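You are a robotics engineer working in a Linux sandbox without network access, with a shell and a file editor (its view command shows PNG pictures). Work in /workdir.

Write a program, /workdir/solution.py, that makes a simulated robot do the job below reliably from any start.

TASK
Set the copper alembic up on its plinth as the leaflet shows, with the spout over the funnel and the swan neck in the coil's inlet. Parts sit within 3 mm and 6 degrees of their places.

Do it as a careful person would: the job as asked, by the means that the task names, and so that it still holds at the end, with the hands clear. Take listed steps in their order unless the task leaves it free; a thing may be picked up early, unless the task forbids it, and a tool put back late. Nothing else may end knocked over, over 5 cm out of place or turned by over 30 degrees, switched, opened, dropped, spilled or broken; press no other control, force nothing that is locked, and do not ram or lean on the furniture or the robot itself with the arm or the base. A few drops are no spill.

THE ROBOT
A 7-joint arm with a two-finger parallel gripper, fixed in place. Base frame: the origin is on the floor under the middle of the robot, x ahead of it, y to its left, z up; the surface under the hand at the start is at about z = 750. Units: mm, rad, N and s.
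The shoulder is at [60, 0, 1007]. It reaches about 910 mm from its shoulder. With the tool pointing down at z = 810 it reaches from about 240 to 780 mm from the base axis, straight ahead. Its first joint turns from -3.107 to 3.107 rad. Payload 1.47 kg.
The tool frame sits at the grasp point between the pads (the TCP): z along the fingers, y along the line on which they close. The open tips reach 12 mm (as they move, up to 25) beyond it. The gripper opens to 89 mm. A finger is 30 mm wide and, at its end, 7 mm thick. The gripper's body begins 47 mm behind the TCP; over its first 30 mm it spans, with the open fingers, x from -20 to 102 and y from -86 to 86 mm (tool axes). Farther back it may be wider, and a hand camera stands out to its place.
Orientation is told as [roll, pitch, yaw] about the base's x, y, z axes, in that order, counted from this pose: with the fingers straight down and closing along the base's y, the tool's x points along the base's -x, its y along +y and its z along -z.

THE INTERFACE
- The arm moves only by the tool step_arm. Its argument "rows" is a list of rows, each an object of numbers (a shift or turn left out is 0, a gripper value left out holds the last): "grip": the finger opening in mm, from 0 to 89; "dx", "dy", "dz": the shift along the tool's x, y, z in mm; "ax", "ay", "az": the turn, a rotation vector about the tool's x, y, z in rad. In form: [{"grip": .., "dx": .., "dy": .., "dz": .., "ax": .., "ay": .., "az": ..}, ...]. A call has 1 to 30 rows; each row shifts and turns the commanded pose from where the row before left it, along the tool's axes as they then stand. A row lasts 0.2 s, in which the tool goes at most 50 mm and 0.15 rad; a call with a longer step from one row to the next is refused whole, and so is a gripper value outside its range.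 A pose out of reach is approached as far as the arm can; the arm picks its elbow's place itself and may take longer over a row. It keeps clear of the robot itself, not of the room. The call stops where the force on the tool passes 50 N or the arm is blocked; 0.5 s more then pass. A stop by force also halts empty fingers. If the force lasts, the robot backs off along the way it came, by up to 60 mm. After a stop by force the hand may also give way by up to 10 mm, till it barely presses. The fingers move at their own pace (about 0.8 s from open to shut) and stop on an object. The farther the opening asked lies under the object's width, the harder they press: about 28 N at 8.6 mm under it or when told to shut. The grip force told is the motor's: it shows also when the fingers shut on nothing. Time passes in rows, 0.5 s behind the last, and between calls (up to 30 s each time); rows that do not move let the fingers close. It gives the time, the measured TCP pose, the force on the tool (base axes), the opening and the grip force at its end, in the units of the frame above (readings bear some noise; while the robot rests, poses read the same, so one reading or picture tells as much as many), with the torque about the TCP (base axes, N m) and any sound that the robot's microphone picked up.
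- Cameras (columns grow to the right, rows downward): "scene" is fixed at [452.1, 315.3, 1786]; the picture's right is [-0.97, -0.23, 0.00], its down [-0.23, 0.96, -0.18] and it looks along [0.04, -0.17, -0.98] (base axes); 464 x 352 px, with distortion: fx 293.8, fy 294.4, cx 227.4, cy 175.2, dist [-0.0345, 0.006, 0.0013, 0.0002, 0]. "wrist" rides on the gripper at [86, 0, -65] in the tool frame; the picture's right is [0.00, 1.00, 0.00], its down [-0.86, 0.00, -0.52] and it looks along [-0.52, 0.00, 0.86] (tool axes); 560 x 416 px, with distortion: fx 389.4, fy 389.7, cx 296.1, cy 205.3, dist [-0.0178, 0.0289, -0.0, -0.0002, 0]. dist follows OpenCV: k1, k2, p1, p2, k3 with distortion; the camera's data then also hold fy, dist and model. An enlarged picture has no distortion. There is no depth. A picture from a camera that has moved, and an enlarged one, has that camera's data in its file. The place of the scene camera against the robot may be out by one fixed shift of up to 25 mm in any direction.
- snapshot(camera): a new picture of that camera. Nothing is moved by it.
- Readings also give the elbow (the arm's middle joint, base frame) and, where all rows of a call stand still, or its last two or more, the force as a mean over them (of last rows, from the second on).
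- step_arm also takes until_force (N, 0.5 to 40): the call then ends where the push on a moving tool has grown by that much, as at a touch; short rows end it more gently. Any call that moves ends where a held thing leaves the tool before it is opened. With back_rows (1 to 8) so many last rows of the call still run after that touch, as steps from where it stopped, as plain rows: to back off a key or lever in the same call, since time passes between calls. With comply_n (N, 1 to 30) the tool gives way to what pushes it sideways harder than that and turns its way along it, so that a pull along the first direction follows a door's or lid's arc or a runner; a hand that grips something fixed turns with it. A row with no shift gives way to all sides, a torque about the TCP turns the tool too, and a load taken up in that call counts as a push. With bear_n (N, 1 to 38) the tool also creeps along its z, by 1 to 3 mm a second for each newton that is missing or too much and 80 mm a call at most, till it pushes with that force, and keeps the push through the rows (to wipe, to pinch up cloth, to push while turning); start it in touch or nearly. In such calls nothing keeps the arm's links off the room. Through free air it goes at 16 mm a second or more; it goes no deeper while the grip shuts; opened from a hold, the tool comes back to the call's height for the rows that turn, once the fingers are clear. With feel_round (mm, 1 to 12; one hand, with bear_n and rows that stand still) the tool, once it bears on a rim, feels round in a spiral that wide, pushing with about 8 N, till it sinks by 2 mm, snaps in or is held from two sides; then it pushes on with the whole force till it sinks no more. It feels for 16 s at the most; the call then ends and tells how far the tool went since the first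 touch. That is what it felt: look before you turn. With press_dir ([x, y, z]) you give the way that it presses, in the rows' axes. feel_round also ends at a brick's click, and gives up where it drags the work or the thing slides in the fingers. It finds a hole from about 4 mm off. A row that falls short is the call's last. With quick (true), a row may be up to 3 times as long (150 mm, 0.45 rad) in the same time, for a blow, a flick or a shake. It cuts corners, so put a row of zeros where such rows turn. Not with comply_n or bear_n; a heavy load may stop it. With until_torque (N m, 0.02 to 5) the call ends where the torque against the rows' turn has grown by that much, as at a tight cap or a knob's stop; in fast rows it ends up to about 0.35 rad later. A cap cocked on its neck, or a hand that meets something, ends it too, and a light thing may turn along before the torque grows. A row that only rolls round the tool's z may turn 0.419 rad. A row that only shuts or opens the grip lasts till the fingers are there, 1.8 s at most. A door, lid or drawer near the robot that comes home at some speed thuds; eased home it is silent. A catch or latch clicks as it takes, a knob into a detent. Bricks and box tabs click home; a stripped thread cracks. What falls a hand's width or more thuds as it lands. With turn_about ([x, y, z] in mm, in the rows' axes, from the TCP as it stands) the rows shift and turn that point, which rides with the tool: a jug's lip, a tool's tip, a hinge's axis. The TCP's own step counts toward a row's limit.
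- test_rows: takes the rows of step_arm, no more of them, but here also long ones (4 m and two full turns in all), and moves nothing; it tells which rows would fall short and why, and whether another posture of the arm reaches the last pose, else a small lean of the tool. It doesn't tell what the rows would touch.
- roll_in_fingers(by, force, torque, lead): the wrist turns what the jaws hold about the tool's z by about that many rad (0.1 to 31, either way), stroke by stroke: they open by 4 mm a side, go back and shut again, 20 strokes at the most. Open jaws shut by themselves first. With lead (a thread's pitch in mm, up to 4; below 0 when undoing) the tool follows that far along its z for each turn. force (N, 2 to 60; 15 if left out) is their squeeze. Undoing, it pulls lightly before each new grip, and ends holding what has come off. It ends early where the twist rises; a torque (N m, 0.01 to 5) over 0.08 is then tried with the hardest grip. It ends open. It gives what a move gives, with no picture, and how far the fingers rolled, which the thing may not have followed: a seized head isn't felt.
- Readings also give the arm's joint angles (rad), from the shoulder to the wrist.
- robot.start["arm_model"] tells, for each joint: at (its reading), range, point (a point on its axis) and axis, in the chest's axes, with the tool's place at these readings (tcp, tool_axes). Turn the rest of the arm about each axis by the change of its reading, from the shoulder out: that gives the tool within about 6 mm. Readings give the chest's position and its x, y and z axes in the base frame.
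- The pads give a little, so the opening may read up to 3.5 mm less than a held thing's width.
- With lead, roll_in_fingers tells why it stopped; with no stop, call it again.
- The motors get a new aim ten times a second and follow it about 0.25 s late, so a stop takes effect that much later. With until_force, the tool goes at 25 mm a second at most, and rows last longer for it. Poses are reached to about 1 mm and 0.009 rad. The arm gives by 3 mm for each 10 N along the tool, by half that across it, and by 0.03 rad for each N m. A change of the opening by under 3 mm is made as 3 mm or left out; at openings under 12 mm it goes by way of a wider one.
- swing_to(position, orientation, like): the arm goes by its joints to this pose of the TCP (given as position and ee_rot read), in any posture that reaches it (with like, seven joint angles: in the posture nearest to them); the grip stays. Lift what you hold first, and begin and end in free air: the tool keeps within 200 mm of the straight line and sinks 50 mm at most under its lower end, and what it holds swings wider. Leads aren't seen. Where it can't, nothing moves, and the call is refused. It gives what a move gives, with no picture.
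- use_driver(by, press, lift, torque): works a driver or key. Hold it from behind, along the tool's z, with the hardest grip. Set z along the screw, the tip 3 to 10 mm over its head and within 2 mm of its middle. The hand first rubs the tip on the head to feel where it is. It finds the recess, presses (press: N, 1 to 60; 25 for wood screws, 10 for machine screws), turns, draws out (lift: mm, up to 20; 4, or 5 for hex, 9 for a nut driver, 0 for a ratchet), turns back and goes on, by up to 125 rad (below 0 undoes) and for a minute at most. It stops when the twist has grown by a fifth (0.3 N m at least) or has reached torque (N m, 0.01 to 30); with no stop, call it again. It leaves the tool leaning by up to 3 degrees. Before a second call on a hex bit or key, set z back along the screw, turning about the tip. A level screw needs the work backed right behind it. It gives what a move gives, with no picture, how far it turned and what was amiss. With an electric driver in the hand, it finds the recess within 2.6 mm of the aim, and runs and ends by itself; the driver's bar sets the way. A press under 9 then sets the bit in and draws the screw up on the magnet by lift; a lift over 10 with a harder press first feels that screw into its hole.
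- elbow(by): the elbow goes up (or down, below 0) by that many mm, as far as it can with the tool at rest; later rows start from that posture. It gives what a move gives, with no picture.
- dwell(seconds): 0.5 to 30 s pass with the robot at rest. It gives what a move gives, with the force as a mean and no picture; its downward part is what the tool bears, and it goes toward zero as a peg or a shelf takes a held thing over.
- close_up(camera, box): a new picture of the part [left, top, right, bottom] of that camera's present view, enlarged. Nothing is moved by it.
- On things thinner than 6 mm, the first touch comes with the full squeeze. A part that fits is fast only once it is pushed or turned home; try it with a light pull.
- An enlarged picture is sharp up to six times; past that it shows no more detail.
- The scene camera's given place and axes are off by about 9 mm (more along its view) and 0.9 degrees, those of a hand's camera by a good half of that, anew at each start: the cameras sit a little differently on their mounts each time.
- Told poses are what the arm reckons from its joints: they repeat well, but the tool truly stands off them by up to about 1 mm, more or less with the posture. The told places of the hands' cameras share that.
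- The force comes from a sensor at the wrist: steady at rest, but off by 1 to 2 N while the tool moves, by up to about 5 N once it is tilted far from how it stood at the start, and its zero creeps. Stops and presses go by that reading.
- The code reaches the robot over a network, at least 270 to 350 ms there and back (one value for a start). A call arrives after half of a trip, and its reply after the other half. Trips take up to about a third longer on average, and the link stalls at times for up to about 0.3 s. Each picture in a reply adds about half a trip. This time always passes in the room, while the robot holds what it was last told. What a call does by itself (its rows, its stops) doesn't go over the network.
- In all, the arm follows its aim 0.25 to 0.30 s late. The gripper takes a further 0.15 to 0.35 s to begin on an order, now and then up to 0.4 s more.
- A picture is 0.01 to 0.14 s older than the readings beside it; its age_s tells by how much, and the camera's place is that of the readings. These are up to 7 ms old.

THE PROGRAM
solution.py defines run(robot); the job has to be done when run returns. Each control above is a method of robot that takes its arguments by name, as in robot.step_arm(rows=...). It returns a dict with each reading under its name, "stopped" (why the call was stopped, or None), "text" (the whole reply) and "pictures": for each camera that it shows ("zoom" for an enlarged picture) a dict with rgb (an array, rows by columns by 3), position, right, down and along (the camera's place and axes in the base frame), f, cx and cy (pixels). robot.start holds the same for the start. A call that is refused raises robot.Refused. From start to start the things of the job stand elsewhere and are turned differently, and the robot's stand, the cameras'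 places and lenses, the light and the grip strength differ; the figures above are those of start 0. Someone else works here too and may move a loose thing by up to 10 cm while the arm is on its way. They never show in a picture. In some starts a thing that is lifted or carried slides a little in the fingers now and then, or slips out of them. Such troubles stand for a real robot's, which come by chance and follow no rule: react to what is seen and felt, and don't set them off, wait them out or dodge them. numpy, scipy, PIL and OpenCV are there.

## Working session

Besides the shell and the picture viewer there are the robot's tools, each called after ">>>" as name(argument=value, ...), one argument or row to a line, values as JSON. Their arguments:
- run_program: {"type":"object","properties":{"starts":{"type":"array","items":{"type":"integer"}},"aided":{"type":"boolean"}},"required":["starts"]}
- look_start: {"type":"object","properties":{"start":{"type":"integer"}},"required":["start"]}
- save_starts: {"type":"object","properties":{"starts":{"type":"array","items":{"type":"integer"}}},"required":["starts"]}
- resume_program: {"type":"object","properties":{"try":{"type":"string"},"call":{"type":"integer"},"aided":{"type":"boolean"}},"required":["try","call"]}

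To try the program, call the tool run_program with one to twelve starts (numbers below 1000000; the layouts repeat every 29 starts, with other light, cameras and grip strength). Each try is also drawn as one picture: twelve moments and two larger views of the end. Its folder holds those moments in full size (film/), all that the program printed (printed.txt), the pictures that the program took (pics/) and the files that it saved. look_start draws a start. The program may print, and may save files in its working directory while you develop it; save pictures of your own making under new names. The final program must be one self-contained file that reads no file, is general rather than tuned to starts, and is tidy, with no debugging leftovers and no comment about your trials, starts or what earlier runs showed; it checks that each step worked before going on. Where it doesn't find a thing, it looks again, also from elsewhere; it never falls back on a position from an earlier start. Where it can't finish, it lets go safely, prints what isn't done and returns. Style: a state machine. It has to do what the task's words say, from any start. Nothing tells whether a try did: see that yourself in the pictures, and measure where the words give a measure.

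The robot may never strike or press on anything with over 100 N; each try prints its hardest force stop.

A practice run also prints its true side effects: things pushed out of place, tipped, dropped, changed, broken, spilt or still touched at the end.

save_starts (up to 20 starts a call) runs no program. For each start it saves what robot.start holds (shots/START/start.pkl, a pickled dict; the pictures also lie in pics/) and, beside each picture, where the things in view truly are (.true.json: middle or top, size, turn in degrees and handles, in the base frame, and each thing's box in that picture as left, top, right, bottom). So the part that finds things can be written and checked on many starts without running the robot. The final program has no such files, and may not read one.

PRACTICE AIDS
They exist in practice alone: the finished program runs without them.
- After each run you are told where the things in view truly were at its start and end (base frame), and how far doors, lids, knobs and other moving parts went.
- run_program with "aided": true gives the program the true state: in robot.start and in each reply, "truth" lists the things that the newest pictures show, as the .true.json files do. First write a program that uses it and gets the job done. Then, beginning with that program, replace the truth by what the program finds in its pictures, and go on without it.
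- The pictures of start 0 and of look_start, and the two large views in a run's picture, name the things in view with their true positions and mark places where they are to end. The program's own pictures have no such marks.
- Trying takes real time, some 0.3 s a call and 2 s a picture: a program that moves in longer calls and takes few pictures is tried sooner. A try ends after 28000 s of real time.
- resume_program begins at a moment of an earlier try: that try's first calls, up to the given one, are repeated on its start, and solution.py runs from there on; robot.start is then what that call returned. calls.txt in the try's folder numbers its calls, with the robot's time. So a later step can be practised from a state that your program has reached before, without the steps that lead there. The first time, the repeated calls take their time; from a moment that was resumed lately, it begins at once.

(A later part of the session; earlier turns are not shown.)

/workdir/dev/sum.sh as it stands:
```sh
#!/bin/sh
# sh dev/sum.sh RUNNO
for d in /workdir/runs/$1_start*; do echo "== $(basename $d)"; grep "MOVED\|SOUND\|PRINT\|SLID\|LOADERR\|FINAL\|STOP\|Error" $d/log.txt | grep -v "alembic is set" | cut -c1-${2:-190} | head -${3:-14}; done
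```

>>> run_program(
  starts=[209,215,229,226,217,218],
  aided=true,
)

```text
start 209: the program ran to its end; ended at 885 s after 445 calls; force stops 0; side effects: none; picture: runs/019_start209/film.png
truly, at the start (base frame, mm): spirit burner middle [374.0, 83.0, 776.0], turned 74.0 degrees; stove ring middle [496.0, 245.0, 785.0], turned -94.0 degrees; copper boiler middle [702.0, 181.0, 792.0], turned 42.0 degrees; copper column middle [590.0, 150.0, 783.0], turned -176.0 degrees; petal sieve middle [590.0, 228.0, 786.0], turned -83.0 degrees; onion helmet middle [794.0, 79.0, 774.0], turned 55.0 degrees; cooler pedestal middle [590.0, -325.0, 802.0], turned -83.0 degrees; receiver phial middle [514.0, -196.0, 785.0], turned -169.0 degrees; phial funnel middle [449.0, 61.0, 776.0], turned 108.0 degrees; cooling bucket middle [486.0, -53.0, 790.0], turned 88.0 degrees; swan neck pipe middle [679.0, -298.0, 801.0], turned -90.0 degrees; dial thermometer middle [395.0, -130.0, 765.0], turned 168.0 degrees; alembic kit board middle [556.0, -50.0, 783.0], turned -90.0 degrees; walnut plinth middle [604.0, -50.0, 769.0], turned -90.0 degrees
truly, at the end (base frame, mm): copper boiler middle [605.0, 41.0, 853.0], turned 26.0 degrees; copper column middle [604.0, 40.0, 903.0], turned 139.0 degrees; onion helmet middle [603.0, 40.0, 949.0], turned 65.0 degrees; cooler pedestal middle [604.0, -100.0, 816.0], turned -67.0 degrees; receiver phial middle [604.0, -158.0, 799.0], turned 146.0 degrees; phial funnel middle [604.0, -158.0, 830.0], turned 16.0 degrees; cooling bucket middle [604.0, -117.0, 885.0], turned -90.0 degrees; cooling coil middle [603.0, -99.0, 899.0], turned -89.0 degrees; swan neck pipe middle [604.0, -27.0, 965.0], turned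 -89.0 degrees; dial thermometer middle [603.0, 41.0, 1012.0], turned -90.0 degrees; walnut plinth middle [604.0, -50.0, 769.0], turned -90.0 degrees; alembic kit board middle [556.0, -50.0, 783.0], turned -90.0 degrees
The alembic is set up.

start 215: the program ran to its end; ended at 878 s after 423 calls; force stops 0; side effects: st funnel on the floor; picture: runs/019_start215/film.png
truly, at the start (base frame, mm): spirit burner middle [431.0, 50.0, 779.0], turned -94.0 degrees; stove ring middle [534.0, 392.0, 781.0], turned -89.0 degrees; copper boiler middle [563.0, 244.0, 792.0], turned 171.0 degrees; copper column middle [372.0, 283.0, 779.0], turned -96.0 degrees; petal sieve middle [760.0, 180.0, 777.0], turned 17.0 degrees; onion helmet middle [640.0, 368.0, 789.0], turned 81.0 degrees; cooler pedestal middle [578.0, -204.0, 802.0], turned -36.0 degrees; receiver phial middle [392.0, 119.0, 785.0], turned -46.0 degrees; phial funnel middle [367.0, -334.0, 760.0], turned -111.0 degrees; cooling bucket middle [476.0, -335.0, 790.0], turned -54.0 degrees; cooling coil middle [607.0, -322.0, 796.0], turned -88.0 degrees; swan neck pipe middle [679.0, -248.0, 801.0], turned -90.0 degrees; dial thermometer middle [505.0, -195.0, 765.0], turned -116.0 degrees; alembic kit board middle [556.0, 0.0, 783.0], turned -90.0 degrees; walnut plinth middle [603.0, 0.0, 769.0], turned -90.0 degrees
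truly, at the end (base frame, mm): spirit burner middle [603.0, 90.0, 793.0], turned -94.0 degrees; stove ring middle [604.0, 90.0, 799.0], turned -30.0 degrees; copper boiler middle [604.0, 90.0, 853.0], turned 155.0 degrees; copper column middle [604.0, 90.0, 903.0], turned -152.0 degrees; onion helmet middle [604.0, 90.0, 949.0], turned 81.0 degrees; cooler pedestal middle [603.0, -50.0, 816.0], turned -21.0 degrees; receiver phial middle [604.0, -107.0, 799.0], turned -137.0 degrees; phial funnel middle [155.0, -58.0, 56.0], turned 175.0 degrees; cooling bucket middle [476.0, -335.0, 790.0], turned -54.0 degrees; cooling coil middle [607.0, -322.0, 796.0], turned -88.0 degrees; swan neck pipe middle [679.0, -248.0, 801.0], turned -90.0 degrees; dial thermometer middle [505.0, -195.0, 765.0], turned -116.0 degrees
grasp: the arm stopped: stopped in row 6: the held thing left the tool; the commanded pose is now the measured one
The funnel is not where it was.
Not done: funnel, bucket, coil, swan neck, thermometer

start 229: the program ran to its end; ended at 948 s after 488 calls; force stops 0; side effects: none; picture: runs/019_start229/film.png
truly, at the start (base frame, mm): spirit burner middle [426.0, 20.0, 779.0], turned -20.0 degrees; stove ring middle [414.0, 222.0, 785.0], turned 60.0 degrees; copper boiler middle [584.0, 442.0, 792.0], turned 72.0 degrees; copper column middle [779.0, 391.0, 775.0], turned -82.0 degrees; petal sieve middle [372.0, -111.0, 782.0], turned 88.0 degrees; onion helmet middle [440.0, 129.0, 789.0], turned -41.0 degrees; cooler pedestal middle [537.0, -160.0, 802.0], turned 79.0 degrees; receiver phial middle [367.0, 382.0, 776.0], turned 172.0 degrees; phial funnel middle [690.0, -4.0, 776.0], turned 112.0 degrees; cooling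 bucket middle [417.0, -222.0, 790.0], turned -31.0 degrees; cooling coil middle [447.0, -129.0, 796.0], turned -105.0 degrees; swan neck pipe middle [679.0, -148.0, 801.0], turned -90.0 degrees; dial thermometer middle [534.0, -281.0, 760.0], turned 26.0 degrees; alembic kit board middle [556.0, 100.0, 783.0], turned -90.0 degrees; walnut plinth middle [603.0, 100.0, 769.0], turned -90.0 degrees
truly, at the end (base frame, mm): stove ring middle [604.0, 190.0, 799.0], turned 30.0 degrees; copper boiler middle [604.0, 190.0, 853.0], turned 42.0 degrees; copper column middle [604.0, 191.0, 903.0], turned -141.0 degrees; onion helmet middle [604.0, 191.0, 949.0], turned 79.0 degrees; cooler pedestal middle [604.0, 51.0, 816.0], turned -179.0 degrees; receiver phial middle [604.0, -8.0, 799.0], turned 96.0 degrees; phial funnel middle [604.0, -8.0, 830.0], turned 142.0 degrees; cooling bucket middle [603.0, 34.0, 885.0], turned -93.0 degrees; cooling coil middle [605.0, 51.0, 899.0], turned -87.0 degrees; swan neck pipe middle [604.0, 123.0, 965.0], turned -90.0 degrees; dial thermometer middle [604.0, 190.0, 1012.0], turned -90.0 degrees; alembic kit board middle [556.0, 100.0, 783.0], turned -90.0 degrees; walnut plinth middle [603.0, 100.0, 769.0], turned -90.0 degrees
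carry: the arm stopped: stopped in row 7: the held thing left the tool; the commanded pose is now the measured one
The stove ring is not where it was.
carry: the arm stopped: stopped in row 16: the held thing left the tool; the commanded pose is now the measured one
The column is not where it was.
carry: the arm stopped: stopped in row 7: the held thing left the tool; the commanded pose is now the measured one
The pedestal is not where it was.
The alembic is set up.

start 226: the program ran to its end; ended at 780 s after 413 calls; force stops 0; side effects: none; picture: runs/019_start226/film.png
truly, at the start (base frame, mm): spirit burner middle [315.0, 334.0, 779.0], turned -130.0 degrees; stove ring middle [89.0, 404.0, 785.0], turned -146.0 degrees; copper boiler middle [168.0, 501.0, 792.0], turned -128.0 degrees; copper column middle [219.0, 598.0, 783.0], turned 42.0 degrees; petal sieve middle [246.0, 427.0, 786.0], turned -165.0 degrees; onion helmet middle [457.0, 527.0, 784.0], turned -134.0 degrees; cooler pedestal middle [636.0, 153.0, 802.0], turned -117.0 degrees; receiver phial middle [368.0, 245.0, 785.0], turned 104.0 degrees; phial funnel middle [337.0, 160.0, 776.0], turned -59.0 degrees; cooling bucket middle [671.0, -25.0, 783.0], turned -148.0 degrees; cooling coil middle [461.0, 59.0, 796.0], turned 18.0 degrees; swan neck pipe middle [690.0, 198.0, 801.0], turned -45.0 degrees; dial thermometer middle [721.0, 110.0, 765.0], turned -130.0 degrees; alembic kit board middle [429.0, 287.0, 783.0], turned -45.0 degrees; walnut plinth middle [462.0, 321.0, 769.0], turned -45.0 degrees
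truly, at the end (base frame, mm): copper boiler middle [399.0, 384.0, 853.0], turned -157.0 degrees; copper column middle [399.0, 383.0, 903.0], turned 13.0 degrees; onion helmet middle [398.0, 383.0, 949.0], turned -134.0 degrees; cooler pedestal middle [497.0, 285.0, 816.0], turned -103.0 degrees; receiver phial middle [539.0, 245.0, 799.0], turned 29.0 degrees; phial funnel middle [538.0, 244.0, 830.0], turned -104.0 degrees; cooling bucket middle [509.0, 273.0, 885.0], turned -45.0 degrees; cooling coil middle [498.0, 285.0, 899.0], turned -40.0 degrees; swan neck pipe middle [447.0, 335.0, 965.0], turned -45.0 degrees; dial thermometer middle [398.0, 383.0, 1012.0], turned -45.0 degrees; walnut plinth middle [462.0, 321.0, 769.0], turned -45.0 degrees; alembic kit board middle [429.0, 287.0, 783.0], turned -45.0 degrees
The alembic is set up.

start 217: the program ran to its end; ended at 973 s after 506 calls; force stops 0; side effects: none; picture: runs/019_start217/film.png
truly, at the start (base frame, mm): spirit burner middle [719.0, 176.0, 779.0], turned -168.0 degrees; stove ring middle [442.0, 401.0, 785.0], turned -133.0 degrees; copper boiler middle [556.0, 314.0, 792.0], turned 52.0 degrees; copper column middle [612.0, 438.0, 779.0], turned -117.0 degrees; petal sieve middle [412.0, 149.0, 786.0], turned 172.0 degrees; onion helmet middle [798.0, 313.0, 773.0], turned 111.0 degrees; cooler pedestal middle [430.0, 49.0, 802.0], turned 72.0 degrees; receiver phial middle [470.0, 179.0, 785.0], turned -149.0 degrees; phial funnel middle [635.0, -317.0, 776.0], turned -36.0 degrees; cooling bucket middle [550.0, -158.0, 790.0], turned 26.0 degrees; cooling coil middle [406.0, -210.0, 796.0], turned 113.0 degrees; swan neck pipe middle [678.0, -198.0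, 801.0], turned -90.0 degrees; dial thermometer middle [544.0, -287.0, 765.0], turned -160.0 degrees; alembic kit board middle [556.0, 50.0, 783.0], turned -90.0 degrees
truly, at the end (base frame, mm): stove ring middle [604.0, 141.0, 799.0], turned -150.0 degrees; copper boiler middle [603.0, 141.0, 853.0], turned 37.0 degrees; copper column middle [603.0, 141.0, 903.0], turned 73.0 degrees; onion helmet middle [602.0, 142.0, 949.0], turned 155.0 degrees; cooler pedestal middle [603.0, 0.0, 816.0], turned 51.0 degrees; receiver phial middle [604.0, -58.0, 799.0], turned 106.0 degrees; phial funnel middle [604.0, -58.0, 830.0], turned -82.0 degrees; cooling bucket middle [603.0, -17.0, 885.0], turned -90.0 degrees; cooling coil middle [602.0, 0.0, 899.0], turned -90.0 degrees; swan neck pipe middle [602.0, 74.0, 965.0], turned -90.0 degrees; dial thermometer middle [602.0, 142.0, 1012.0], turned -90.0 degrees; alembic kit board middle [556.0, 50.0, 783.0], turned -90.0 degrees; walnut plinth middle [604.0, 50.0, 769.0], turned -90.0 degrees; alembic leaflet middle [879.0, -93.0, 883.0], turned -88.0 degrees
carry: the arm stopped: stopped in row 13: the held thing left the tool; the commanded pose is now the measured one
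The column is not where it was.
The helmet is not where it was.
grasp: the arm stopped: stopped in row 6: the held thing left the tool; the commanded pose is now the measured one
The pedestal is not where it was.
The alembic is set up.

start 218: the program ran to its end; ended at 942 s after 507 calls; force stops 0; side effects: none; picture: runs/019_start218/film.png
truly, at the start (base frame, mm): spirit burner middle [493.0, 375.0, 779.0], turned -126.0 degrees; stove ring middle [576.0, 374.0, 785.0], turned 46.0 degrees; copper boiler middle [688.0, 383.0, 792.0], turned 109.0 degrees; copper column middle [581.0, 15.0, 783.0], turned -138.0 degrees; petal sieve middle [562.0, 95.0, 786.0], turned -80.0 degrees; onion helmet middle [884.0, 162.0, 780.0], turned 177.0 degrees; cooler pedestal middle [716.0, -163.0, 802.0], turned -111.0 degrees; receiver phial middle [494.0, -123.0, 785.0], turned 172.0 degrees; phial funnel middle [639.0, -199.0, 776.0], turned 102.0 degrees; cooling bucket middle [670.0, -288.0, 790.0], turned 132.0 degrees; cooling coil middle [499.0, -20.0, 796.0], turned 9.0 degrees; swan neck pipe middle [779.0, -198.0, 801.0], turned -90.0 degrees; dial thermometer middle [505.0, -242.0, 765.0], turned 103.0 degrees
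truly, at the end (base frame, mm): spirit burner middle [703.0, 140.0, 793.0], turned -156.0 degrees; stove ring middle [704.0, 140.0, 799.0], turned 30.0 degrees; copper boiler middle [705.0, 141.0, 853.0], turned 93.0 degrees; copper column middle [704.0, 141.0, 903.0], turned 133.0 degrees; onion helmet middle [704.0, 142.0, 949.0], turned -132.0 degrees; cooler pedestal middle [704.0, 1.0, 816.0], turned -104.0 degrees; receiver phial middle [703.0, -58.0, 799.0], turned 112.0 degrees; phial funnel middle [704.0, -58.0, 830.0], turned 39.0 degrees; cooling bucket middle [703.0, -15.0, 885.0], turned -91.0 degrees; cooling coil middle [703.0, 2.0, 899.0], turned -89.0 degrees; swan neck pipe middle [703.0, 73.0, 965.0], turned -91.0 degrees; dial thermometer middle [704.0, 141.0, 1012.0], turned -90.0 degrees; walnut plinth middle [704.0, 50.0, 769.0], turned -90.0 degrees; alembic kit board middle [656.0, 50.0, 783.0], turned -90.0 degrees
grasp: the arm stopped: stopped in row 6: the held thing left the tool; the commanded pose is now the measured one
insert: the pedestal has left the fingers
The pedestal is not where it was.
grasp: the arm stopped: stopped in row 6: the held thing left the tool; the commanded pose is now the measured one
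insert: the pedestal has left the fingers
The pedestal is not where it was.
The alembic is set up.
```

```bash
cd /workdir; sh dev/sum.sh 019 200 14
```

```text
== 019_start209
 884.2 #445 FINAL burn 1.1 stov 1.0/0 boil 1.5 colu 0.0 siev 0.5 helm 1.4 pede 0.1 phia 0.0 funn 0.0 buck 1.1/0 coil 1.4/1 swan 1.5/1 ther 2.0/0
== 019_start215
 103.6 #47    LOADERR burner e(tool)[-0.96  1.13  1.78] tilt mine 0.5 true 1
 109.6 #51    LOADERR burner e(tool)[-0.83  1.1   2.23] tilt mine 0.5 true 0
 140.3 #69    LOADERR stove ring e(tool)[1.32 0.59 2.37] tilt mine 11.4 true 11
 144.7 #71    SLID stove ring in tool frame [ 2.06 -0.39  0.77] down=[0.18 0.   0.98] gap 57.7 truth[604.  90. 865.] t0
 148.2 #73    LOADERR stove ring e(tool)[-0.1   1.75  2.39] tilt mine 0.3 true 0
 157.9 #80    LOADERR stove ring e(tool)[-0.6   1.55  2.12] tilt mine 0.3 true 0
 186.4 #96    LOADERR boiler e(tool)[-0.3   1.87  1.57] tilt mine 0.5 true 0
 189.7 #98    LOADERR boiler e(tool)[-0.51  2.3   1.39] tilt mine 0.2 true 0
 192.8 #100    LOADERR boiler e(tool)[-0.46  1.96  1.12] tilt mine 0.2 true 0
 201.7 #106    LOADERR boiler e(tool)[-0.39  1.61  2.08] tilt mine 0.6 true 0
 233.9 #124    SLID column in tool frame [-2.11 -1.27  0.39] down=[ 0.35 -0.01  0.94] gap 47.7 truth[604.  90. 935.] t0
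 233.9 #124    LOADERR column e(tool)[0.68 2.09 1.2 ] tilt mine 0.3 true 0
 236.9 #126    LOADERR column e(tool)[0.51 1.92 1.84] tilt mine 0.3 true 0
 247.4 #133    LOADERR column e(tool)[0.66 1.62 1.62] tilt mine 0.3 true 0
== 019_start217
 231.7 #119    SOUND  [[1.0, 0.0, 0.0], [0.0, 1.0, 0.0], [0.0, 0.0, 1.0]] | heard: thud | stopped in row 13: the held thing left the tool; the commanded pose is now the measured one
 235.8 #119    STOP time_s: 235.8
 235.8 #119    PRINT carry: the arm stopped: stopped in row 13: the held thing left the tool; the commanded pose is now the measured one
 235.8 #119    PRINT The column is not where it was.
 371.1 #191    PRINT The helmet is not where it was.
 417.0 #211    LOADERR helmet e(tool)[-0.   -0.44  0.76] tilt mine 118.7 true 121
 420.1 #213    LOADERR helmet e(tool)[-1.19 -0.76  0.27] tilt mine 121.6 true 125
 422.3 #215    LOADERR helmet e(tool)[-0.38 -0.62  0.54] tilt mine 122.3 true 126
 425.1 #217    LOADERR helmet e(tool)[-0.95 -0.5  -0.46] tilt mine 122.6 true 127
 429.0 #220    LOADERR helmet e(tool)[-0.1  -0.77  0.66] tilt mine 122.8 true 126
 462.2 #237    LOADERR helmet e(tool)[-0.49 -0.42  1.65] tilt mine 124.4 true 121
 472.7 #240    LOADERR helmet e(tool)[-0.93 -0.19  1.1 ] tilt mine 0.7 true 3
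 484.7 #247    LOADERR helmet e(tool)[-1.    0.14  1.46] tilt mine 0.7 true 8
 517.2 #263    STOP time_s: 517.2
== 019_start218
 376.7 #198    STOP time_s: 376.7
 376.7 #198    PRINT grasp: the arm stopped: stopped in row 6: the held thing left the tool; the commanded pose is now the measured one
 380.7 #200    SLID pedestal in tool frame [ -0.58 164.87  44.92] down=[-0.17  0.    0.98] gap 0.0 truth[ 714. -163.  802.] t0
 380.7 #200    LOADERR pedestal e(tool)[   0.12 -164.73  -44.55] tilt mine 0.1 true 0
 380.7 #200    PRINT insert: the pedestal has left the fingers
 380.7 #200    PRINT The pedestal is not where it was.
 420.7 #222    STOP time_s: 420.7
 420.7 #222    PRINT grasp: the arm stopped: stopped in row 6: the held thing left the tool; the commanded pose is now the measured one
 420.7 #223    LOADERR pedestal e(tool)[ 1.99  0.09 -6.1 ] tilt mine 0.5 true 0
 426.8 #224    SLID pedestal in tool frame [-73.18 451.52  20.57] down=[-0.01 -0.01  1.  ] gap 0.0 truth[ 714. -163.  802.] t0
 426.8 #224    LOADERR pedestal e(tool)[  75.17 -451.43  -26.67] tilt mine 0.0 true 0
 426.8 #224    PRINT insert: the pedestal has left the fingers
 426.8 #224    PRINT The pedestal is not where it was.
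 941.2 #507 FINAL burn 1.1 stov 0.1/0 boil 1.5 colu 1.0 siev 1.1 helm 2.2 pede 1.0 phia 1.0 funn 0.0 buck 1.4/-1 coil 2.2/1 swan 1.8/-1 ther 1.8/0
== 019_start226
 779.5 #413 FINAL burn 0.9 stov 0.9/0 boil 1.0 colu 1.8 siev 1.8 helm 2.0 pede 0.8 phia 0.7 funn 0.7 buck 1.4/0 coil 0.9/5 swan 2.6/0 ther 2.2/0
== 019_start229
 150.9 #70    STOP time_s: 150.9
 150.9 #70    PRINT carry: the arm stopped: stopped in row 7: the held thing left the tool; the commanded pose is now the measured one
 150.9 #70    PRINT The stove ring is not where it was.
 296.8 #141    STOP time_s: 296.8
 296.8 #141    PRINT carry: the arm stopped: stopped in row 16: the held thing left the tool; the commanded pose is now the measured one
 296.8 #141    PRINT The column is not where it was.
 497.2 #244    STOP time_s: 497.2
 497.2 #244    PRINT carry: the arm stopped: stopped in row 7: the held thing left the tool; the commanded pose is now the measured one
 497.2 #244    PRINT The pedestal is not where it was.
 947.7 #488 FINAL burn 0.5 stov 1.0/0 boil 1.1 colu 1.4 siev 1.1 helm 1.7 pede 1.4 phia 1.0 funn 1.0 buck 0.1/-3 coil 2.2/3 swan 1.8/0 ther 1.8/0
```

```bash
cd /workdir && grep -v "^[a-z]" runs/019_start215/log.txt | grep -A24 -m1 "INSPECT funnel" | cut -c1-210; sed -n 2,6p runs/019_start215/log.txt | cut -c1-200; grep -v "^[a-z]" runs/019_start218/log.txt | grep -A22 -m1 "INSPECT pedestal" | cut -c1-210
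```

```text
 452.4 #243 INSPECT funnel
 459.2 #245    swing 2.3s move 1.03 dq[ 0.19 -0.   -0.19 -0.   -0.02 -0.    0.01] e[-0.27 -0.4  -0.18] None
 464.6 #248    swing 3.7s move 1.92 dq[ 0.17 -0.   -0.17  0.   -0.02  0.    0.02] e[-0.13  0.43  0.02] None
 464.6 #249    fit107 <genexpr>       funnel      v[79, 80] sup 0.76 n  421 d[-0.4  -0.32 -1.45] r[ 0.05  0.84 -0.44]
 464.6 #249    fit108 check_others    bucket      v[80] sup 0.84 n  389 d[-0.39 -0.56 -1.13] r[ 0.56 -0.32  0.43]
 464.6 #249    plan cost 5.1 w32 lean 13>70 src[ 380.85 -337.69  751.81] tilt 67 dst[ 602.61 -109.23  810.58] tcp[ 4.71 17.58 43.01]
 464.6 #249    seen truth[ 367. -334.  760.] y-111.0 t66 err[-1.43 -0.55 -1.42] myyaw-101 mytilt67
 464.6 #249 GRASP funnel
 470.6 #252    fit109 grasp           funnel      v[81] sup 0.87 n  171 d[0.16 0.29 0.05] r[0.02 0.07 0.05]
 472.6 #253    feel touched=False left[-0.16  0.52 -0.47] df[ 0.1 -0.3 -0.1] 
 475.1 #254    feel touched=False left[ 0.33  0.81 -1.08] df[0.2 0.2 0.2] 
 476.8 #255    grip 0 gap 30.4 force 22.9 f[ 0.7 -0.4  2.8] dz 1.3 q[-0.89  0.33 -0.02  2.17  0.18  0.83 -0.76]
 479.0 #256    STOP time_s: 479.0
 479.0 #256    !! Setback('the arm stopped: stopped in row 6: the held thing left the tool; the commanded pose is now the measured one')
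 479.0 #256    PRINT grasp: the arm stopped: stopped in row 6: the held thing left the tool; the commanded pose is now the measured one
 479.0 #256 RECOVER funnel
 479.0 #256    PRINT The funnel is not where it was.
 479.0 #257    SOUND  [[1.0, 0.0, 0.0], [0.0, 1.0, 0.0], [0.0, 0.0, 1.0]] | heard: thud
 481.7 #257    feel touched=False left[ 0.22 -0.35  0.71] df[ 0.2  0.1 -0.1] 
 484.2 #258    feel touched=False left[ 0.32 -0.05  0.21] df[-0.3  0.   0.2] 
 484.2 #258 SEARCH funnel
 488.2 #260    grip 89.0 gap 88.7 force 0.1 f[0.5 0.3 0.5] dz -0.1 q[-1.03 -0.46  0.02  2.63  0.15  0.44 -0.24]
 488.2 #261    MOVED funnel [ 367. -334.  760.] y-111.0 t66 -> [155. -58.  56.] y175.0 t66 (last seen 471) tcp[ 295.6 -366.   990.2]
 495.7 #267    found [82, 83, 84, 85] []
 515.5 #280    swing 2.0s move 0.17 dq[-0.27  0.    0.26 -0.    0.    0.   -0.  ] e[ 0.29 -1.   -0.33] None
   5.8 #3 SURVEY 
  43.5 #28    swing 2.2s move 0.17 dq[-0.28  0.    0.28 -0.01 -0.01  0.01  0.01] e[0.12 0.98 0.47] None
  45.9 #31    fit0 leaflet         leaflet     v[7, 8, 9, 10, 11, 12, 13, 14] sup 0.76 n 1551 d[ 0.54  1.51 -0.01] r[ 0.   -0.   -0.09]
  45.9 #31    found [7, 8, 9, 10, 11, 12, 13, 14] [('burner', 0.73, ''), ('stove ring', 0.65, ''), ('boiler', 0.77, ''), ('column', 0.7, ''), ('sieve', 0.73, ''), ('helmet', 0.73, ''), ('pedestal', 0.
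  45.9 #31    mount [-0.99 -1.21 11.76] plinth [602.76  -1.86 771.73] missing [] {'thermometer': np.float64(16.23589133503164)}
 350.9 #186 INSPECT pedestal
 362.3 #191    fit89 <genexpr>       pedestal    v[63, 64] sup 0.76 n  945 d[-0.24  0.04  1.58] r[-0.1   0.23  0.01]
 362.3 #191    fit90 check_others    funnel      v[63, 64] sup 0.80 n  467 d[ 0.58 -0.2  -0.94] r[-1.71 -0.26 -0.  ]
 362.3 #191    fit91 check_others    bucket      v[63] sup 0.77 n  439 d[-0.64 -1.26 -0.09] r[1.05 0.21 0.27]
 362.3 #191    fit92 check_others    swan neck   v[63, 64] sup 0.79 n  633 d[ 0.36 -0.08  0.89] r[0.22 0.05 0.5 ]
 362.3 #191    plan cost 3.7 w50 lean 10>10 src[ 715.8  -162.68  759.24] tilt 0 dst[703.9    1.45 772.69] tcp[-0.61 -2.28 95.41]
 362.3 #191    seen truth[ 716. -163.  802.] y-111.0 t0 err[-0.18  0.37  0.09] myyaw-90 mytilt0
 362.3 #191 GRASP pedestal
 368.1 #194    fit93 grasp           pedestal    v[65] sup 0.78 n  417 d[-0.02 -0.   -0.1 ] r[ 0.09 -0.06  0.  ]
 368.1 #194    fit94 check_others    funnel      v[65] sup 0.71 n  160 d[ 0.68  0.24 -0.22] r[-0.34  1.27  0.08]
 368.1 #194    fit95 check_others    swan neck   v[65] sup 0.82 n  294 d[-0.2   0.17 -0.12] r[-1.05  0.2   0.29]
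 370.1 #195    feel touched=False left[-0.12  0.21 -0.2 ] df[0.  0.2 0.1] 
 372.5 #196    feel touched=False left[ 0.22  0.12 -0.16] df[0.  0.1 0. ] 
 374.7 #197    grip 0 gap 49.7 force 23.6 f[ 0.2 -0.2  0.5] dz -0.4 q[-0.25  0.68  0.    1.46 -0.01  0.83  0.03]
 376.7 #198    STOP time_s: 376.7
 376.7 #198    !! Setback('the arm stopped: stopped in row 6: the held thing left the tool; the commanded pose is now the measured one')
 376.7 #198    PRINT grasp: the arm stopped: stopped in row 6: the held thing left the tool; the commanded pose is now the measured one
 376.7 #198 RECOVER pedestal
 376.7 #199    fit96 look_at_load    pedestal    v[66] sup 0.11 n  350 d[ 2.42 -0.03  1.42] r[-0.41  2.58 -0.07]
 376.7 #199    fit97 <genexpr>       pedestal    v[66] sup 0.73 n  408 d[-1.32  0.35  1.57] r[0.26 0.16 0.08]
 376.7 #199    fit98 <genexpr>       pedestal    v[66] sup 0.70 n  407 d[-3.2   0.47  6.74] r[0.37 0.11 0.14]
 376.7 #199    fit99 <genexpr>       pedestal    v[66] sup 0.40 n  390 d[-1.51  0.44  1.63] r[0.26 0.52 0.14]
 376.7 #199    fit100 <genexpr>       pedestal    v[66] sup 0.38 n  390 d[-1.14  0.36  2.82] r[ 0.3  -0.07  0.14]
```

```bash
cd /workdir && for d in runs/018_start* runs/019_start*; do echo "$d $(grep 'grip 0 gap' $d/log.txt | awk '{printf "%s ", $8}' | cut -c1-80)"; done; for d in runs/018_start23 runs/019_start2{15,17,18,29}; do echo $d; grep -B12 -A6 "STOP" $d/log.txt | grep "plan cost\|grip 0\|STOP\|finger_gap\|ft_force\|^position\|look_at" | cut -c1-125; done
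```

```text
runs/018_start1 26.2 26.8 26.7 26.8 26.8 26.8 26.8 27.3 26.8 26.3 26.9 26.6 26.6 
runs/018_start12 26.9 27.3 26.7 26.6 26.9 27.1 26.0 27.2 27.0 26.8 26.8 26.6 27.1 27.0 27.2 26.4 
runs/018_start2 27.7 28.0 28.4 27.4 27.8 27.8 27.0 27.9 27.3 27.7 27.7 27.6 28.3 27.9 28.2 28.2 
runs/018_start23 27.7 27.9 27.5 27.2 28.0 27.9 27.7 27.8 28.1 28.3 28.8 28.4 27.9 28.4 27.7 28.1 
runs/018_start26 24.5 25.2 24.4 25.0 24.9 25.0 24.2 24.8 24.4 24.4 25.0 25.1 24.6 24.6 25.1 24.9 
runs/018_start6 28.2 27.8 27.1 27.8 27.6 27.9 27.4 27.5 27.9 28.3 27.8 27.5 27.9 27.3 
runs/019_start209 27.7 27.1 27.3 27.6 27.9 27.3 28.1 27.7 27.6 28.2 27.3 28.1 27.9 27.5 27.2 
runs/019_start215 22.9 23.1 22.5 23.0 23.2 22.1 23.2 23.3 22.9 
runs/019_start217 20.8 21.2 20.6 20.7 20.8 20.6 20.4 21.2 20.6 21.1 20.8 20.6 20.3 20.5 20.5 21.0 
runs/019_start218 23.6 24.0 23.5 23.9 24.1 24.3 23.6 24.1 23.9 23.7 23.9 23.9 23.8 24.2 24.1 23.9 
runs/019_start226 20.6 19.9 19.1 19.4 19.6 19.5 19.6 20.1 19.7 19.5 19.5 19.7 20.3 20.3 
runs/019_start229 27.7 27.8 27.8 27.2 27.7 27.5 28.3 27.9 27.2 27.8 28.2 28.4 27.8 27.6 27.4 27.8 
runs/018_start23
 131.3 #61    plan cost 3.5 w58 lean 10>10 src[ 89.05 404.25 759.39] tilt 0 dst[397.63 383.97 772.27] tcp[-0.55  2.05 58.05]
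 143.8 #67    grip 0 gap 57.8 force 27.9 f[0.1 0.4 0.5] dz 0.5 q[1.45 0.15 0.04 2.3  0.02 0.86 0.1 ]
 146.1 #69    fit18 look_at_load    stove ring  v[26] sup 0.58 n 1041 d[-0.23  0.51 -0.19] r[ 0.19  0.02 -0.02]
 149.2 #70    STOP time_s: 149.2
position: [231.4, 427.4, 917.3]
ft_force: [0.0, -0.1, 0.6]
finger_gap: 0.0
runs/019_start215
 464.6 #249    plan cost 5.1 w32 lean 13>70 src[ 380.85 -337.69  751.81] tilt 67 dst[ 602.61 -109.23  810.58] tcp[ 4.71 17.58
 476.8 #255    grip 0 gap 30.4 force 22.9 f[ 0.7 -0.4  2.8] dz 1.3 q[-0.89  0.33 -0.02  2.17  0.18  0.83 -0.76]
 479.0 #256    STOP time_s: 479.0
position: [348.3, -334.5, 822.0]
ft_force: [0.3, -0.1, 0.4]
finger_gap: 0.0
runs/019_start217
 217.7 #110    plan cost 3.5 w49 lean 10>20 src[611.12 430.81 755.47] tilt 17 dst[602.36 140.05 878.53] tcp[ 4.08 -2.35 49.94
 229.6 #116    grip 0 gap 48.9 force 20.7 f[0.  0.1 0.1] dz 0.2 q[ 0.69  0.9   0.02  1.21 -0.16  0.9  -0.28]
 231.7 #118    fit39 look_at_load    column      v[42] sup 0.72 n  486 d[-0.51  0.38 -0.16] r[-0.06 -0.11  0.07]
 235.8 #119    STOP time_s: 235.8
position: [624.0, 229.4, 961.1]
ft_force: [-0.6, 0.3, -0.3]
finger_gap: 21.6
 501.9 #256    plan cost 3.7 w50 lean 10>10 src[429.59  49.05 758.7 ] tilt 0 dst[603.14   1.03 773.52] tcp[-0.61  2.28 95.41]
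 514.9 #262    grip 0 gap 49.5 force 20.6 f[-0.3  0.5 -0.1] dz 0.3 q[ 0.16 -0.02 -0.02  2.38 -0.03  0.95 -0.11]
 517.2 #263    STOP time_s: 517.2
position: [432.1, 49.6, 890.3]
ft_force: [-0.1, 0.6, -0.2]
finger_gap: 25.5
runs/019_start218
 362.3 #191    plan cost 3.7 w50 lean 10>10 src[ 715.8  -162.68  759.24] tilt 0 dst[703.9    1.45 772.69] tcp[-0.61 -2.28 95.
 374.7 #197    grip 0 gap 49.7 force 23.6 f[ 0.2 -0.2  0.5] dz -0.4 q[-0.25  0.68  0.    1.46 -0.01  0.83  0.03]
 376.7 #198    STOP time_s: 376.7
position: [713.4, -162.3, 890.9]
ft_force: [0.2, 0.2, 0.4]
finger_gap: 39.2
 406.2 #215    plan cost 3.7 w50 lean 0>0 src[ 714.1  -163.33  759.13] tilt 0 dst[703.9    1.45 772.69] tcp[ 0.   -0.   95.62
 418.6 #221    grip 0 gap 48.9 force 24.1 f[0.3 0.1 0.5] dz 0.5 q[-0.24  0.84 -0.    1.14  0.    1.17  0.02]
 420.7 #222    STOP time_s: 420.7
position: [714.5, -163.1, 891.3]
ft_force: [0.6, 0.6, 0.3]
finger_gap: 38.3
runs/019_start229
 133.2 #61    plan cost 3.5 w58 lean 10>10 src[413.55 222.17 759.23] tilt 0 dst[602.69 190.03 772.65] tcp[-0.55  2.05 58.05]
 145.9 #67    grip 0 gap 57.7 force 27.8 f[ 0.3 -0.2  0.5] dz 0.1 q[ 0.55  0.19  0.03  2.25 -0.05  0.87 -0.17]
 148.0 #69    fit24 look_at_load    stove ring  v[26] sup 0.66 n 1020 d[-0.03  0.13 -0.33] r[-0.1  -0.02  0.15]
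 150.9 #70    STOP time_s: 150.9
position: [529.4, 216.9, 922.5]
ft_force: [-0.2, -0.2, 0.8]
finger_gap: 37.2
 270.2 #132    plan cost 8.9 w49 lean 29>30 src[755.39 387.68 775.1 ] tilt 91 dst[516.63 361.74 784.68] tcp[ 0.   14.12 21.92
 289.8 #138    grip 0 gap 48.9 force 27.7 f[-0.1 -0.1  0.2] dz -0.5 q[ 0.52  1.25  0.04  0.77 -0.37  0.67 -2.53]
 291.8 #140    fit54 look_at_load    column      v[50] sup 0.68 n  521 d[-0.06 -0.12 -1.13] r[-0.04  0.11 -0.22]
 296.8 #141    STOP time_s: 296.8
position: [670.0, 371.3, 900.2]
ft_force: [-0.3, -0.3, 0.3]
finger_gap: 0.0
 479.5 #235    plan cost 3.7 w50 lean 0>0 src[ 536.87 -159.97  759.25] tilt 0 dst[603.24  50.18 773.02] tcp[-0.    0.   95.62
 492.1 #241    grip 0 gap 49.7 force 27.2 f[-0.9 -0.1  0.5] dz 0.3 q[-0.3   0.25 -0.02  2.07  0.01  0.82 -0.07]
 494.2 #243    fit106 look_at_load    pedestal    v[82] sup 0.73 n  480 d[ 0.09 -0.18  0.09] r[-0.01 -0.01  0.  ]
 497.2 #244    STOP time_s: 497.2
position: [603.1, 50.4, 899.1]
ft_force: [-0.6, -0.6, 0.3]
finger_gap: 22.9
```

```bash
cd /workdir && for d in runs/019_start2{17,18,29}; do echo $d; grep "STOP\|^position\|MOVED\|found.*truth\|found.*\[\]\|PRINT The" $d/log.txt | sed 's/array//; s/err.*myyaw/my/' | cut -c1-175; done; grep -v "^[a-z]" runs/019_start217/log.txt | awk '$1>360 && $1<503' | grep -v "look_at_load\|group\|check_others\|apparent" | cut -c1-190
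```

```text
runs/019_start217
 235.8 #119    STOP time_s: 235.8
position: [624.0, 229.4, 961.1]
 235.8 #119    PRINT The column is not where it was.
 250.2 #130    found [43, 44, 45, 46] [('column', 0.65, ([588.36, 245.26, 782.81]), 'truth[590. 245. 784.] y-61.0 t91 my-64 mytilt90')]
 371.1 #191    found [63, 64] [('helmet', 0.6, ([790.75, 312.93, 779.48]), 'truth[798. 313. 773.] y111.0 t121 my-90 mytilt3')]
 371.1 #191    PRINT The helmet is not where it was.
 382.2 #199    found [65, 66, 67, 68] [('helmet', 0.64, ([793.31, 312.77, 774.66]), 'truth[798. 313. 773.] y111.0 t121 my91 mytilt123')]
 442.6 #228    found [78, 79] [('helmet', 0.66, ([553.01, 313.89, 784.76]), 'truth[557. 311. 782.] y74.0 t121 my51 mytilt123')]
 517.2 #263    STOP time_s: 517.2
position: [432.1, 49.6, 890.3]
 517.2 #263    PRINT The pedestal is not where it was.
 531.4 #274    found [89, 90, 91, 92] [('pedestal', 0.82, ([430.07,  48.15, 804.61]), 'truth[430.  48. 802.] y66.0 t0 my-90 mytilt0')]
 754.0 #392    found [125, 126, 127] [('coil', 0.7, ([ 405.5 , -209.16,  785.18]), 'truth[ 406. -210.  796.] y113.0 t0 my119 mytilt1')]
 972.0 #506    PRINT The alembic is set up.
runs/019_start218
 125.3 #59    found [23, 24] [('stove ring', 0.65, ([575.5 , 374.34, 783.76]), 'truth[576. 374. 785.] y46.0 t0 my-91 mytilt0')]
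 376.7 #198    STOP time_s: 376.7
position: [713.4, -162.3, 890.9]
 380.7 #200    PRINT The pedestal is not where it was.
 395.4 #211    found [67, 68, 69, 70] [('pedestal', 0.85, ([ 714.24, -163.12,  805.33]), 'truth[ 714. -163.  802.] y-117.0 t0 my-90 mytilt0')]
 420.7 #222    STOP time_s: 420.7
position: [714.5, -163.1, 891.3]
 426.8 #224    PRINT The pedestal is not where it was.
 441.6 #235    found [75, 76, 77, 78] []
 722.4 #391    found [127, 128, 129] [('coil', 0.7, ([499.41, -19.44, 785.68]), 'truth[499. -20. 796.] y9.0 t0 my0 mytilt0')]
 941.2 #507    PRINT The alembic is set up.
runs/019_start229
 150.9 #70    STOP time_s: 150.9
position: [529.4, 216.9, 922.5]
 150.9 #70    PRINT The stove ring is not where it was.
 167.7 #81    found [27, 28, 29, 30] [('stove ring', 0.63, ([505.4 , 220.92, 784.09]), 'truth[506. 221. 785.] y49.0 t0 my-89 mytilt0')]
 270.2 #132    found [47, 48] [('column', 0.8, ([779.6 , 391.24, 774.87]), 'truth[779. 391. 775.] y-82.0 t91 my98 mytilt91')]
 296.8 #141    STOP time_s: 296.8
position: [670.0, 371.3, 900.2]
 296.8 #141    PRINT The column is not where it was.
 314.3 #152    found [51, 52, 53, 54] [('column', 0.66, ([709.8 , 397.63, 784.25]), 'truth[710. 398. 784.] y-177.0 t91 my4 mytilt91')]
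 497.2 #244    STOP time_s: 497.2
position: [603.1, 50.4, 899.1]
 497.2 #244    PRINT The pedestal is not where it was.
 511.8 #255    found [83, 84, 85, 86] [('pedestal', 0.64, ([645.51,  17.56, 788.07]), 'truth[643.  16. 788.] y120.0 t97 my121 mytilt97')]
 947.7 #488    PRINT The alembic is set up.
 371.1 #191    fit68 <genexpr>       helmet      v[63, 64] sup 0.34 n  549 d[-0.35  0.04  1.35] r[ 1.14  0.64 -0.24]
 371.1 #191    found [63, 64] [('helmet', 0.6, array([790.75, 312.93, 779.48]), 'truth[798. 313. 773.] y111.0 t121 err[-6.93  0.06 12.05] myyaw-90 mytilt3')]
 371.1 #191    fit69 <genexpr>       helmet      v[63, 64] sup 0.36 n  565 d[0.03 0.05 0.16] r[ 0.26  0.92 -0.04]
 371.1 #191    PRINT The helmet is not where it was.
 371.1 #191    seen 
 371.1 #191 SEARCH helmet
 382.2 #199    found [65, 66, 67, 68] [('helmet', 0.64, array([793.31, 312.77, 774.66]), 'truth[798. 313. 773.] y111.0 t121 err[-0.03 -0.21 -1.41] myyaw91 mytilt123')]
 382.2 #199 INSPECT helmet
 392.5 #203    fit70 <genexpr>       helmet      v[69, 70] sup 0.61 n  898 d[0.06 0.03 0.31] r[-0.23 -0.59 -0.56]
 392.5 #203    plan cost 9.3 w57 lean 27>27 src[772.81 312.84 788.14] tilt 123 dst[539.44 324.76 798.83] tcp[ 0.    6.21 11.24]
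 392.5 #203    seen truth[798. 313. 773.] y111.0 t121 err[ 0.03 -0.18 -1.1 ] myyaw90 mytilt123
 392.5 #203 GRASP helmet
 408.3 #206    fit71 grasp           helmet      v[71] sup 0.51 n  541 d[ 0.25  0.09 -0.73] r[ 0.01 -0.34  0.05]
 410.3 #207    feel touched=False left[ 0.4   0.48 -0.07] df[0.4 0.1 0.7] 
 412.8 #208    feel touched=False left[-0.08  0.77 -0.27] df[ 0.  -0.3 -0.1] 
 415.0 #209    grip 0 gap 57.6 force 20.4 f[-0.6  0.6  0. ] dz 0.3 q[ 0.42  1.11  0.04  1.   -0.4   0.61 -2.44]
 417.0 #211    LOADERR helmet e(tool)[-0.   -0.44  0.76] tilt mine 118.7 true 121
 417.0 #211 CARRY helmet
 420.1 #212 INSERT helmet
 420.1 #213    LOADERR helmet e(tool)[-1.19 -0.76  0.27] tilt mine 121.6 true 125
 420.1 #213 CARRY helmet
 422.3 #214 INSERT helmet
 422.3 #215    LOADERR helmet e(tool)[-0.38 -0.62  0.54] tilt mine 122.3 true 126
 425.1 #217    LOADERR helmet e(tool)[-0.95 -0.5  -0.46] tilt mine 122.6 true 127
 429.0 #219    feel touched=True left[0.19 0.12 4.17] df[0.  0.2 0.1] 
 429.0 #220    LOADERR helmet e(tool)[-0.1  -0.77  0.66] tilt mine 122.8 true 126
 429.0 #220 RELEASE helmet
 431.0 #221    grip 69.0 gap 68.7 force 0.0 f[-0.6  0.3  0.1] dz 0.3 q[ 0.82  0.57 -0.16  1.82 -0.45  0.75 -1.49]
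 433.5 #222 CHECK helmet
 433.5 #223    fit77 check           helmet      v[77] sup 0.35 n  534 d[-1.2   0.83 -0.2 ] r[0.11 0.1  0.66]
 433.5 #223    placed off[-185.61  -63.63 -120.08] misfit[175.85 166.05 122.82] truth[557. 311. 782.] y74.0 t121 err[ 0.6  -1.01  1.26] myyaw54 mytilt123
 433.5 #223 INSPECT helmet
 442.6 #228    fit78 <genexpr>       helmet      v[78, 79] sup 0.52 n  755 d[-1.08  1.09 -1.69] r[ 0.53  0.82 -0.16]
 442.6 #228    found [78, 79] [('helmet', 0.66, array([553.01, 313.89, 784.76]), 'truth[557. 311. 782.] y74.0 t121 err[-0.33 -0.   -0.3 ] myyaw51 mytilt123')]
 442.6 #228    fit79 <genexpr>       helmet      v[78, 79] sup 0.52 n  761 d[-0.17  0.08 -0.19] r[ 0.35  0.5  -0.05]
 442.6 #228    plan cost 4.6 w57 lean 34>90 src[536.9  326.42 798.25] tilt 124 dst[602.42 139.96 919.31] tcp[ 0.   18.43 28.  ]
 442.6 #228    seen truth[557. 311. 782.] y74.0 t121 err[-0.5   0.08 -0.5 ] myyaw51 mytilt124
 442.6 #228 GRASP helmet
 453.5 #232    fit80 grasp           helmet      v[80] sup 0.54 n  457 d[-0.06 -0.   -0.58] r[-0.12 -0.51  0.74]
 455.4 #233    feel touched=False left[0.81 0.3  0.59] df[ 0.  -0.2  0.3] 
 457.9 #234    feel touched=False left[ 0.52 -0.72 -0.39] df[-0.1  0.7 -0.1] 
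 460.1 #235    grip 0 gap 57.9 force 21.2 f[-0.1  0.4 -0.6] dz 0.4 q[ 0.33  0.83  0.04  1.36  0.5   1.3  -2.35]
 462.2 #237    LOADERR helmet e(tool)[-0.49 -0.42  1.65] tilt mine 124.4 true 121
 462.2 #237 CARRY helmet
 472.7 #239 INSERT helmet
 472.7 #240    LOADERR helmet e(tool)[-0.93 -0.19  1.1 ] tilt mine 0.7 true 3
 480.7 #244    feel touched=False left[ 0.26 -0.64  1.09] df[-0.1 -1.   1.5] 
 482.6 #245    feel touched=True left[-0.19 -0.09  5.68] df[ 0.1  0.2 -0.1] 
 484.7 #246    feel touched=True left[ 0.21 -0.99  4.58] df[-0.1  0.5 -0.3] 
 484.7 #247    LOADERR helmet e(tool)[-1.    0.14  1.46] tilt mine 0.7 true 8
 484.7 #247 RELEASE helmet
 486.7 #248    grip 69.0 gap 68.4 force 0.0 f[ 1.   1.  -1.1] dz -0.1 q[-0.13  0.88 -0.16  1.37  1.34  2.03  0.81]
 489.2 #249 CHECK helmet
 489.2 #250    fit90 check           helmet      v[85] sup 0.71 n  169 d[-0.21  1.75 -0.35] r[-0.04  0.04  0.  ]
 489.2 #250    placed off[-1.86 -0.24 -0.35] misfit[1.59 0.35 0.65] truth[603. 142. 949.] y155.0 t0 err[-0.49  0.41  1.32] myyaw-165 mytilt1
 489.2 #250 INSPECT pedestal
 501.9 #256    fit91 <genexpr>       pedestal    v[86, 87] sup 0.76 n  946 d[-0.05 -0.21  0.08] r[ 0.07  0.18 -0.  ]
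 501.9 #256    plan cost 3.7 w50 lean 10>10 src[429.59  49.05 758.7 ] tilt 0 dst[603.14   1.03 773.52] tcp[-0.61  2.28 95.41]
 501.9 #256    seen truth[430.  49. 802.] y72.0 t0 err[-0.36  0.01 -0.45] myyaw-90 mytilt0
 501.9 #256 GRASP pedestal
```

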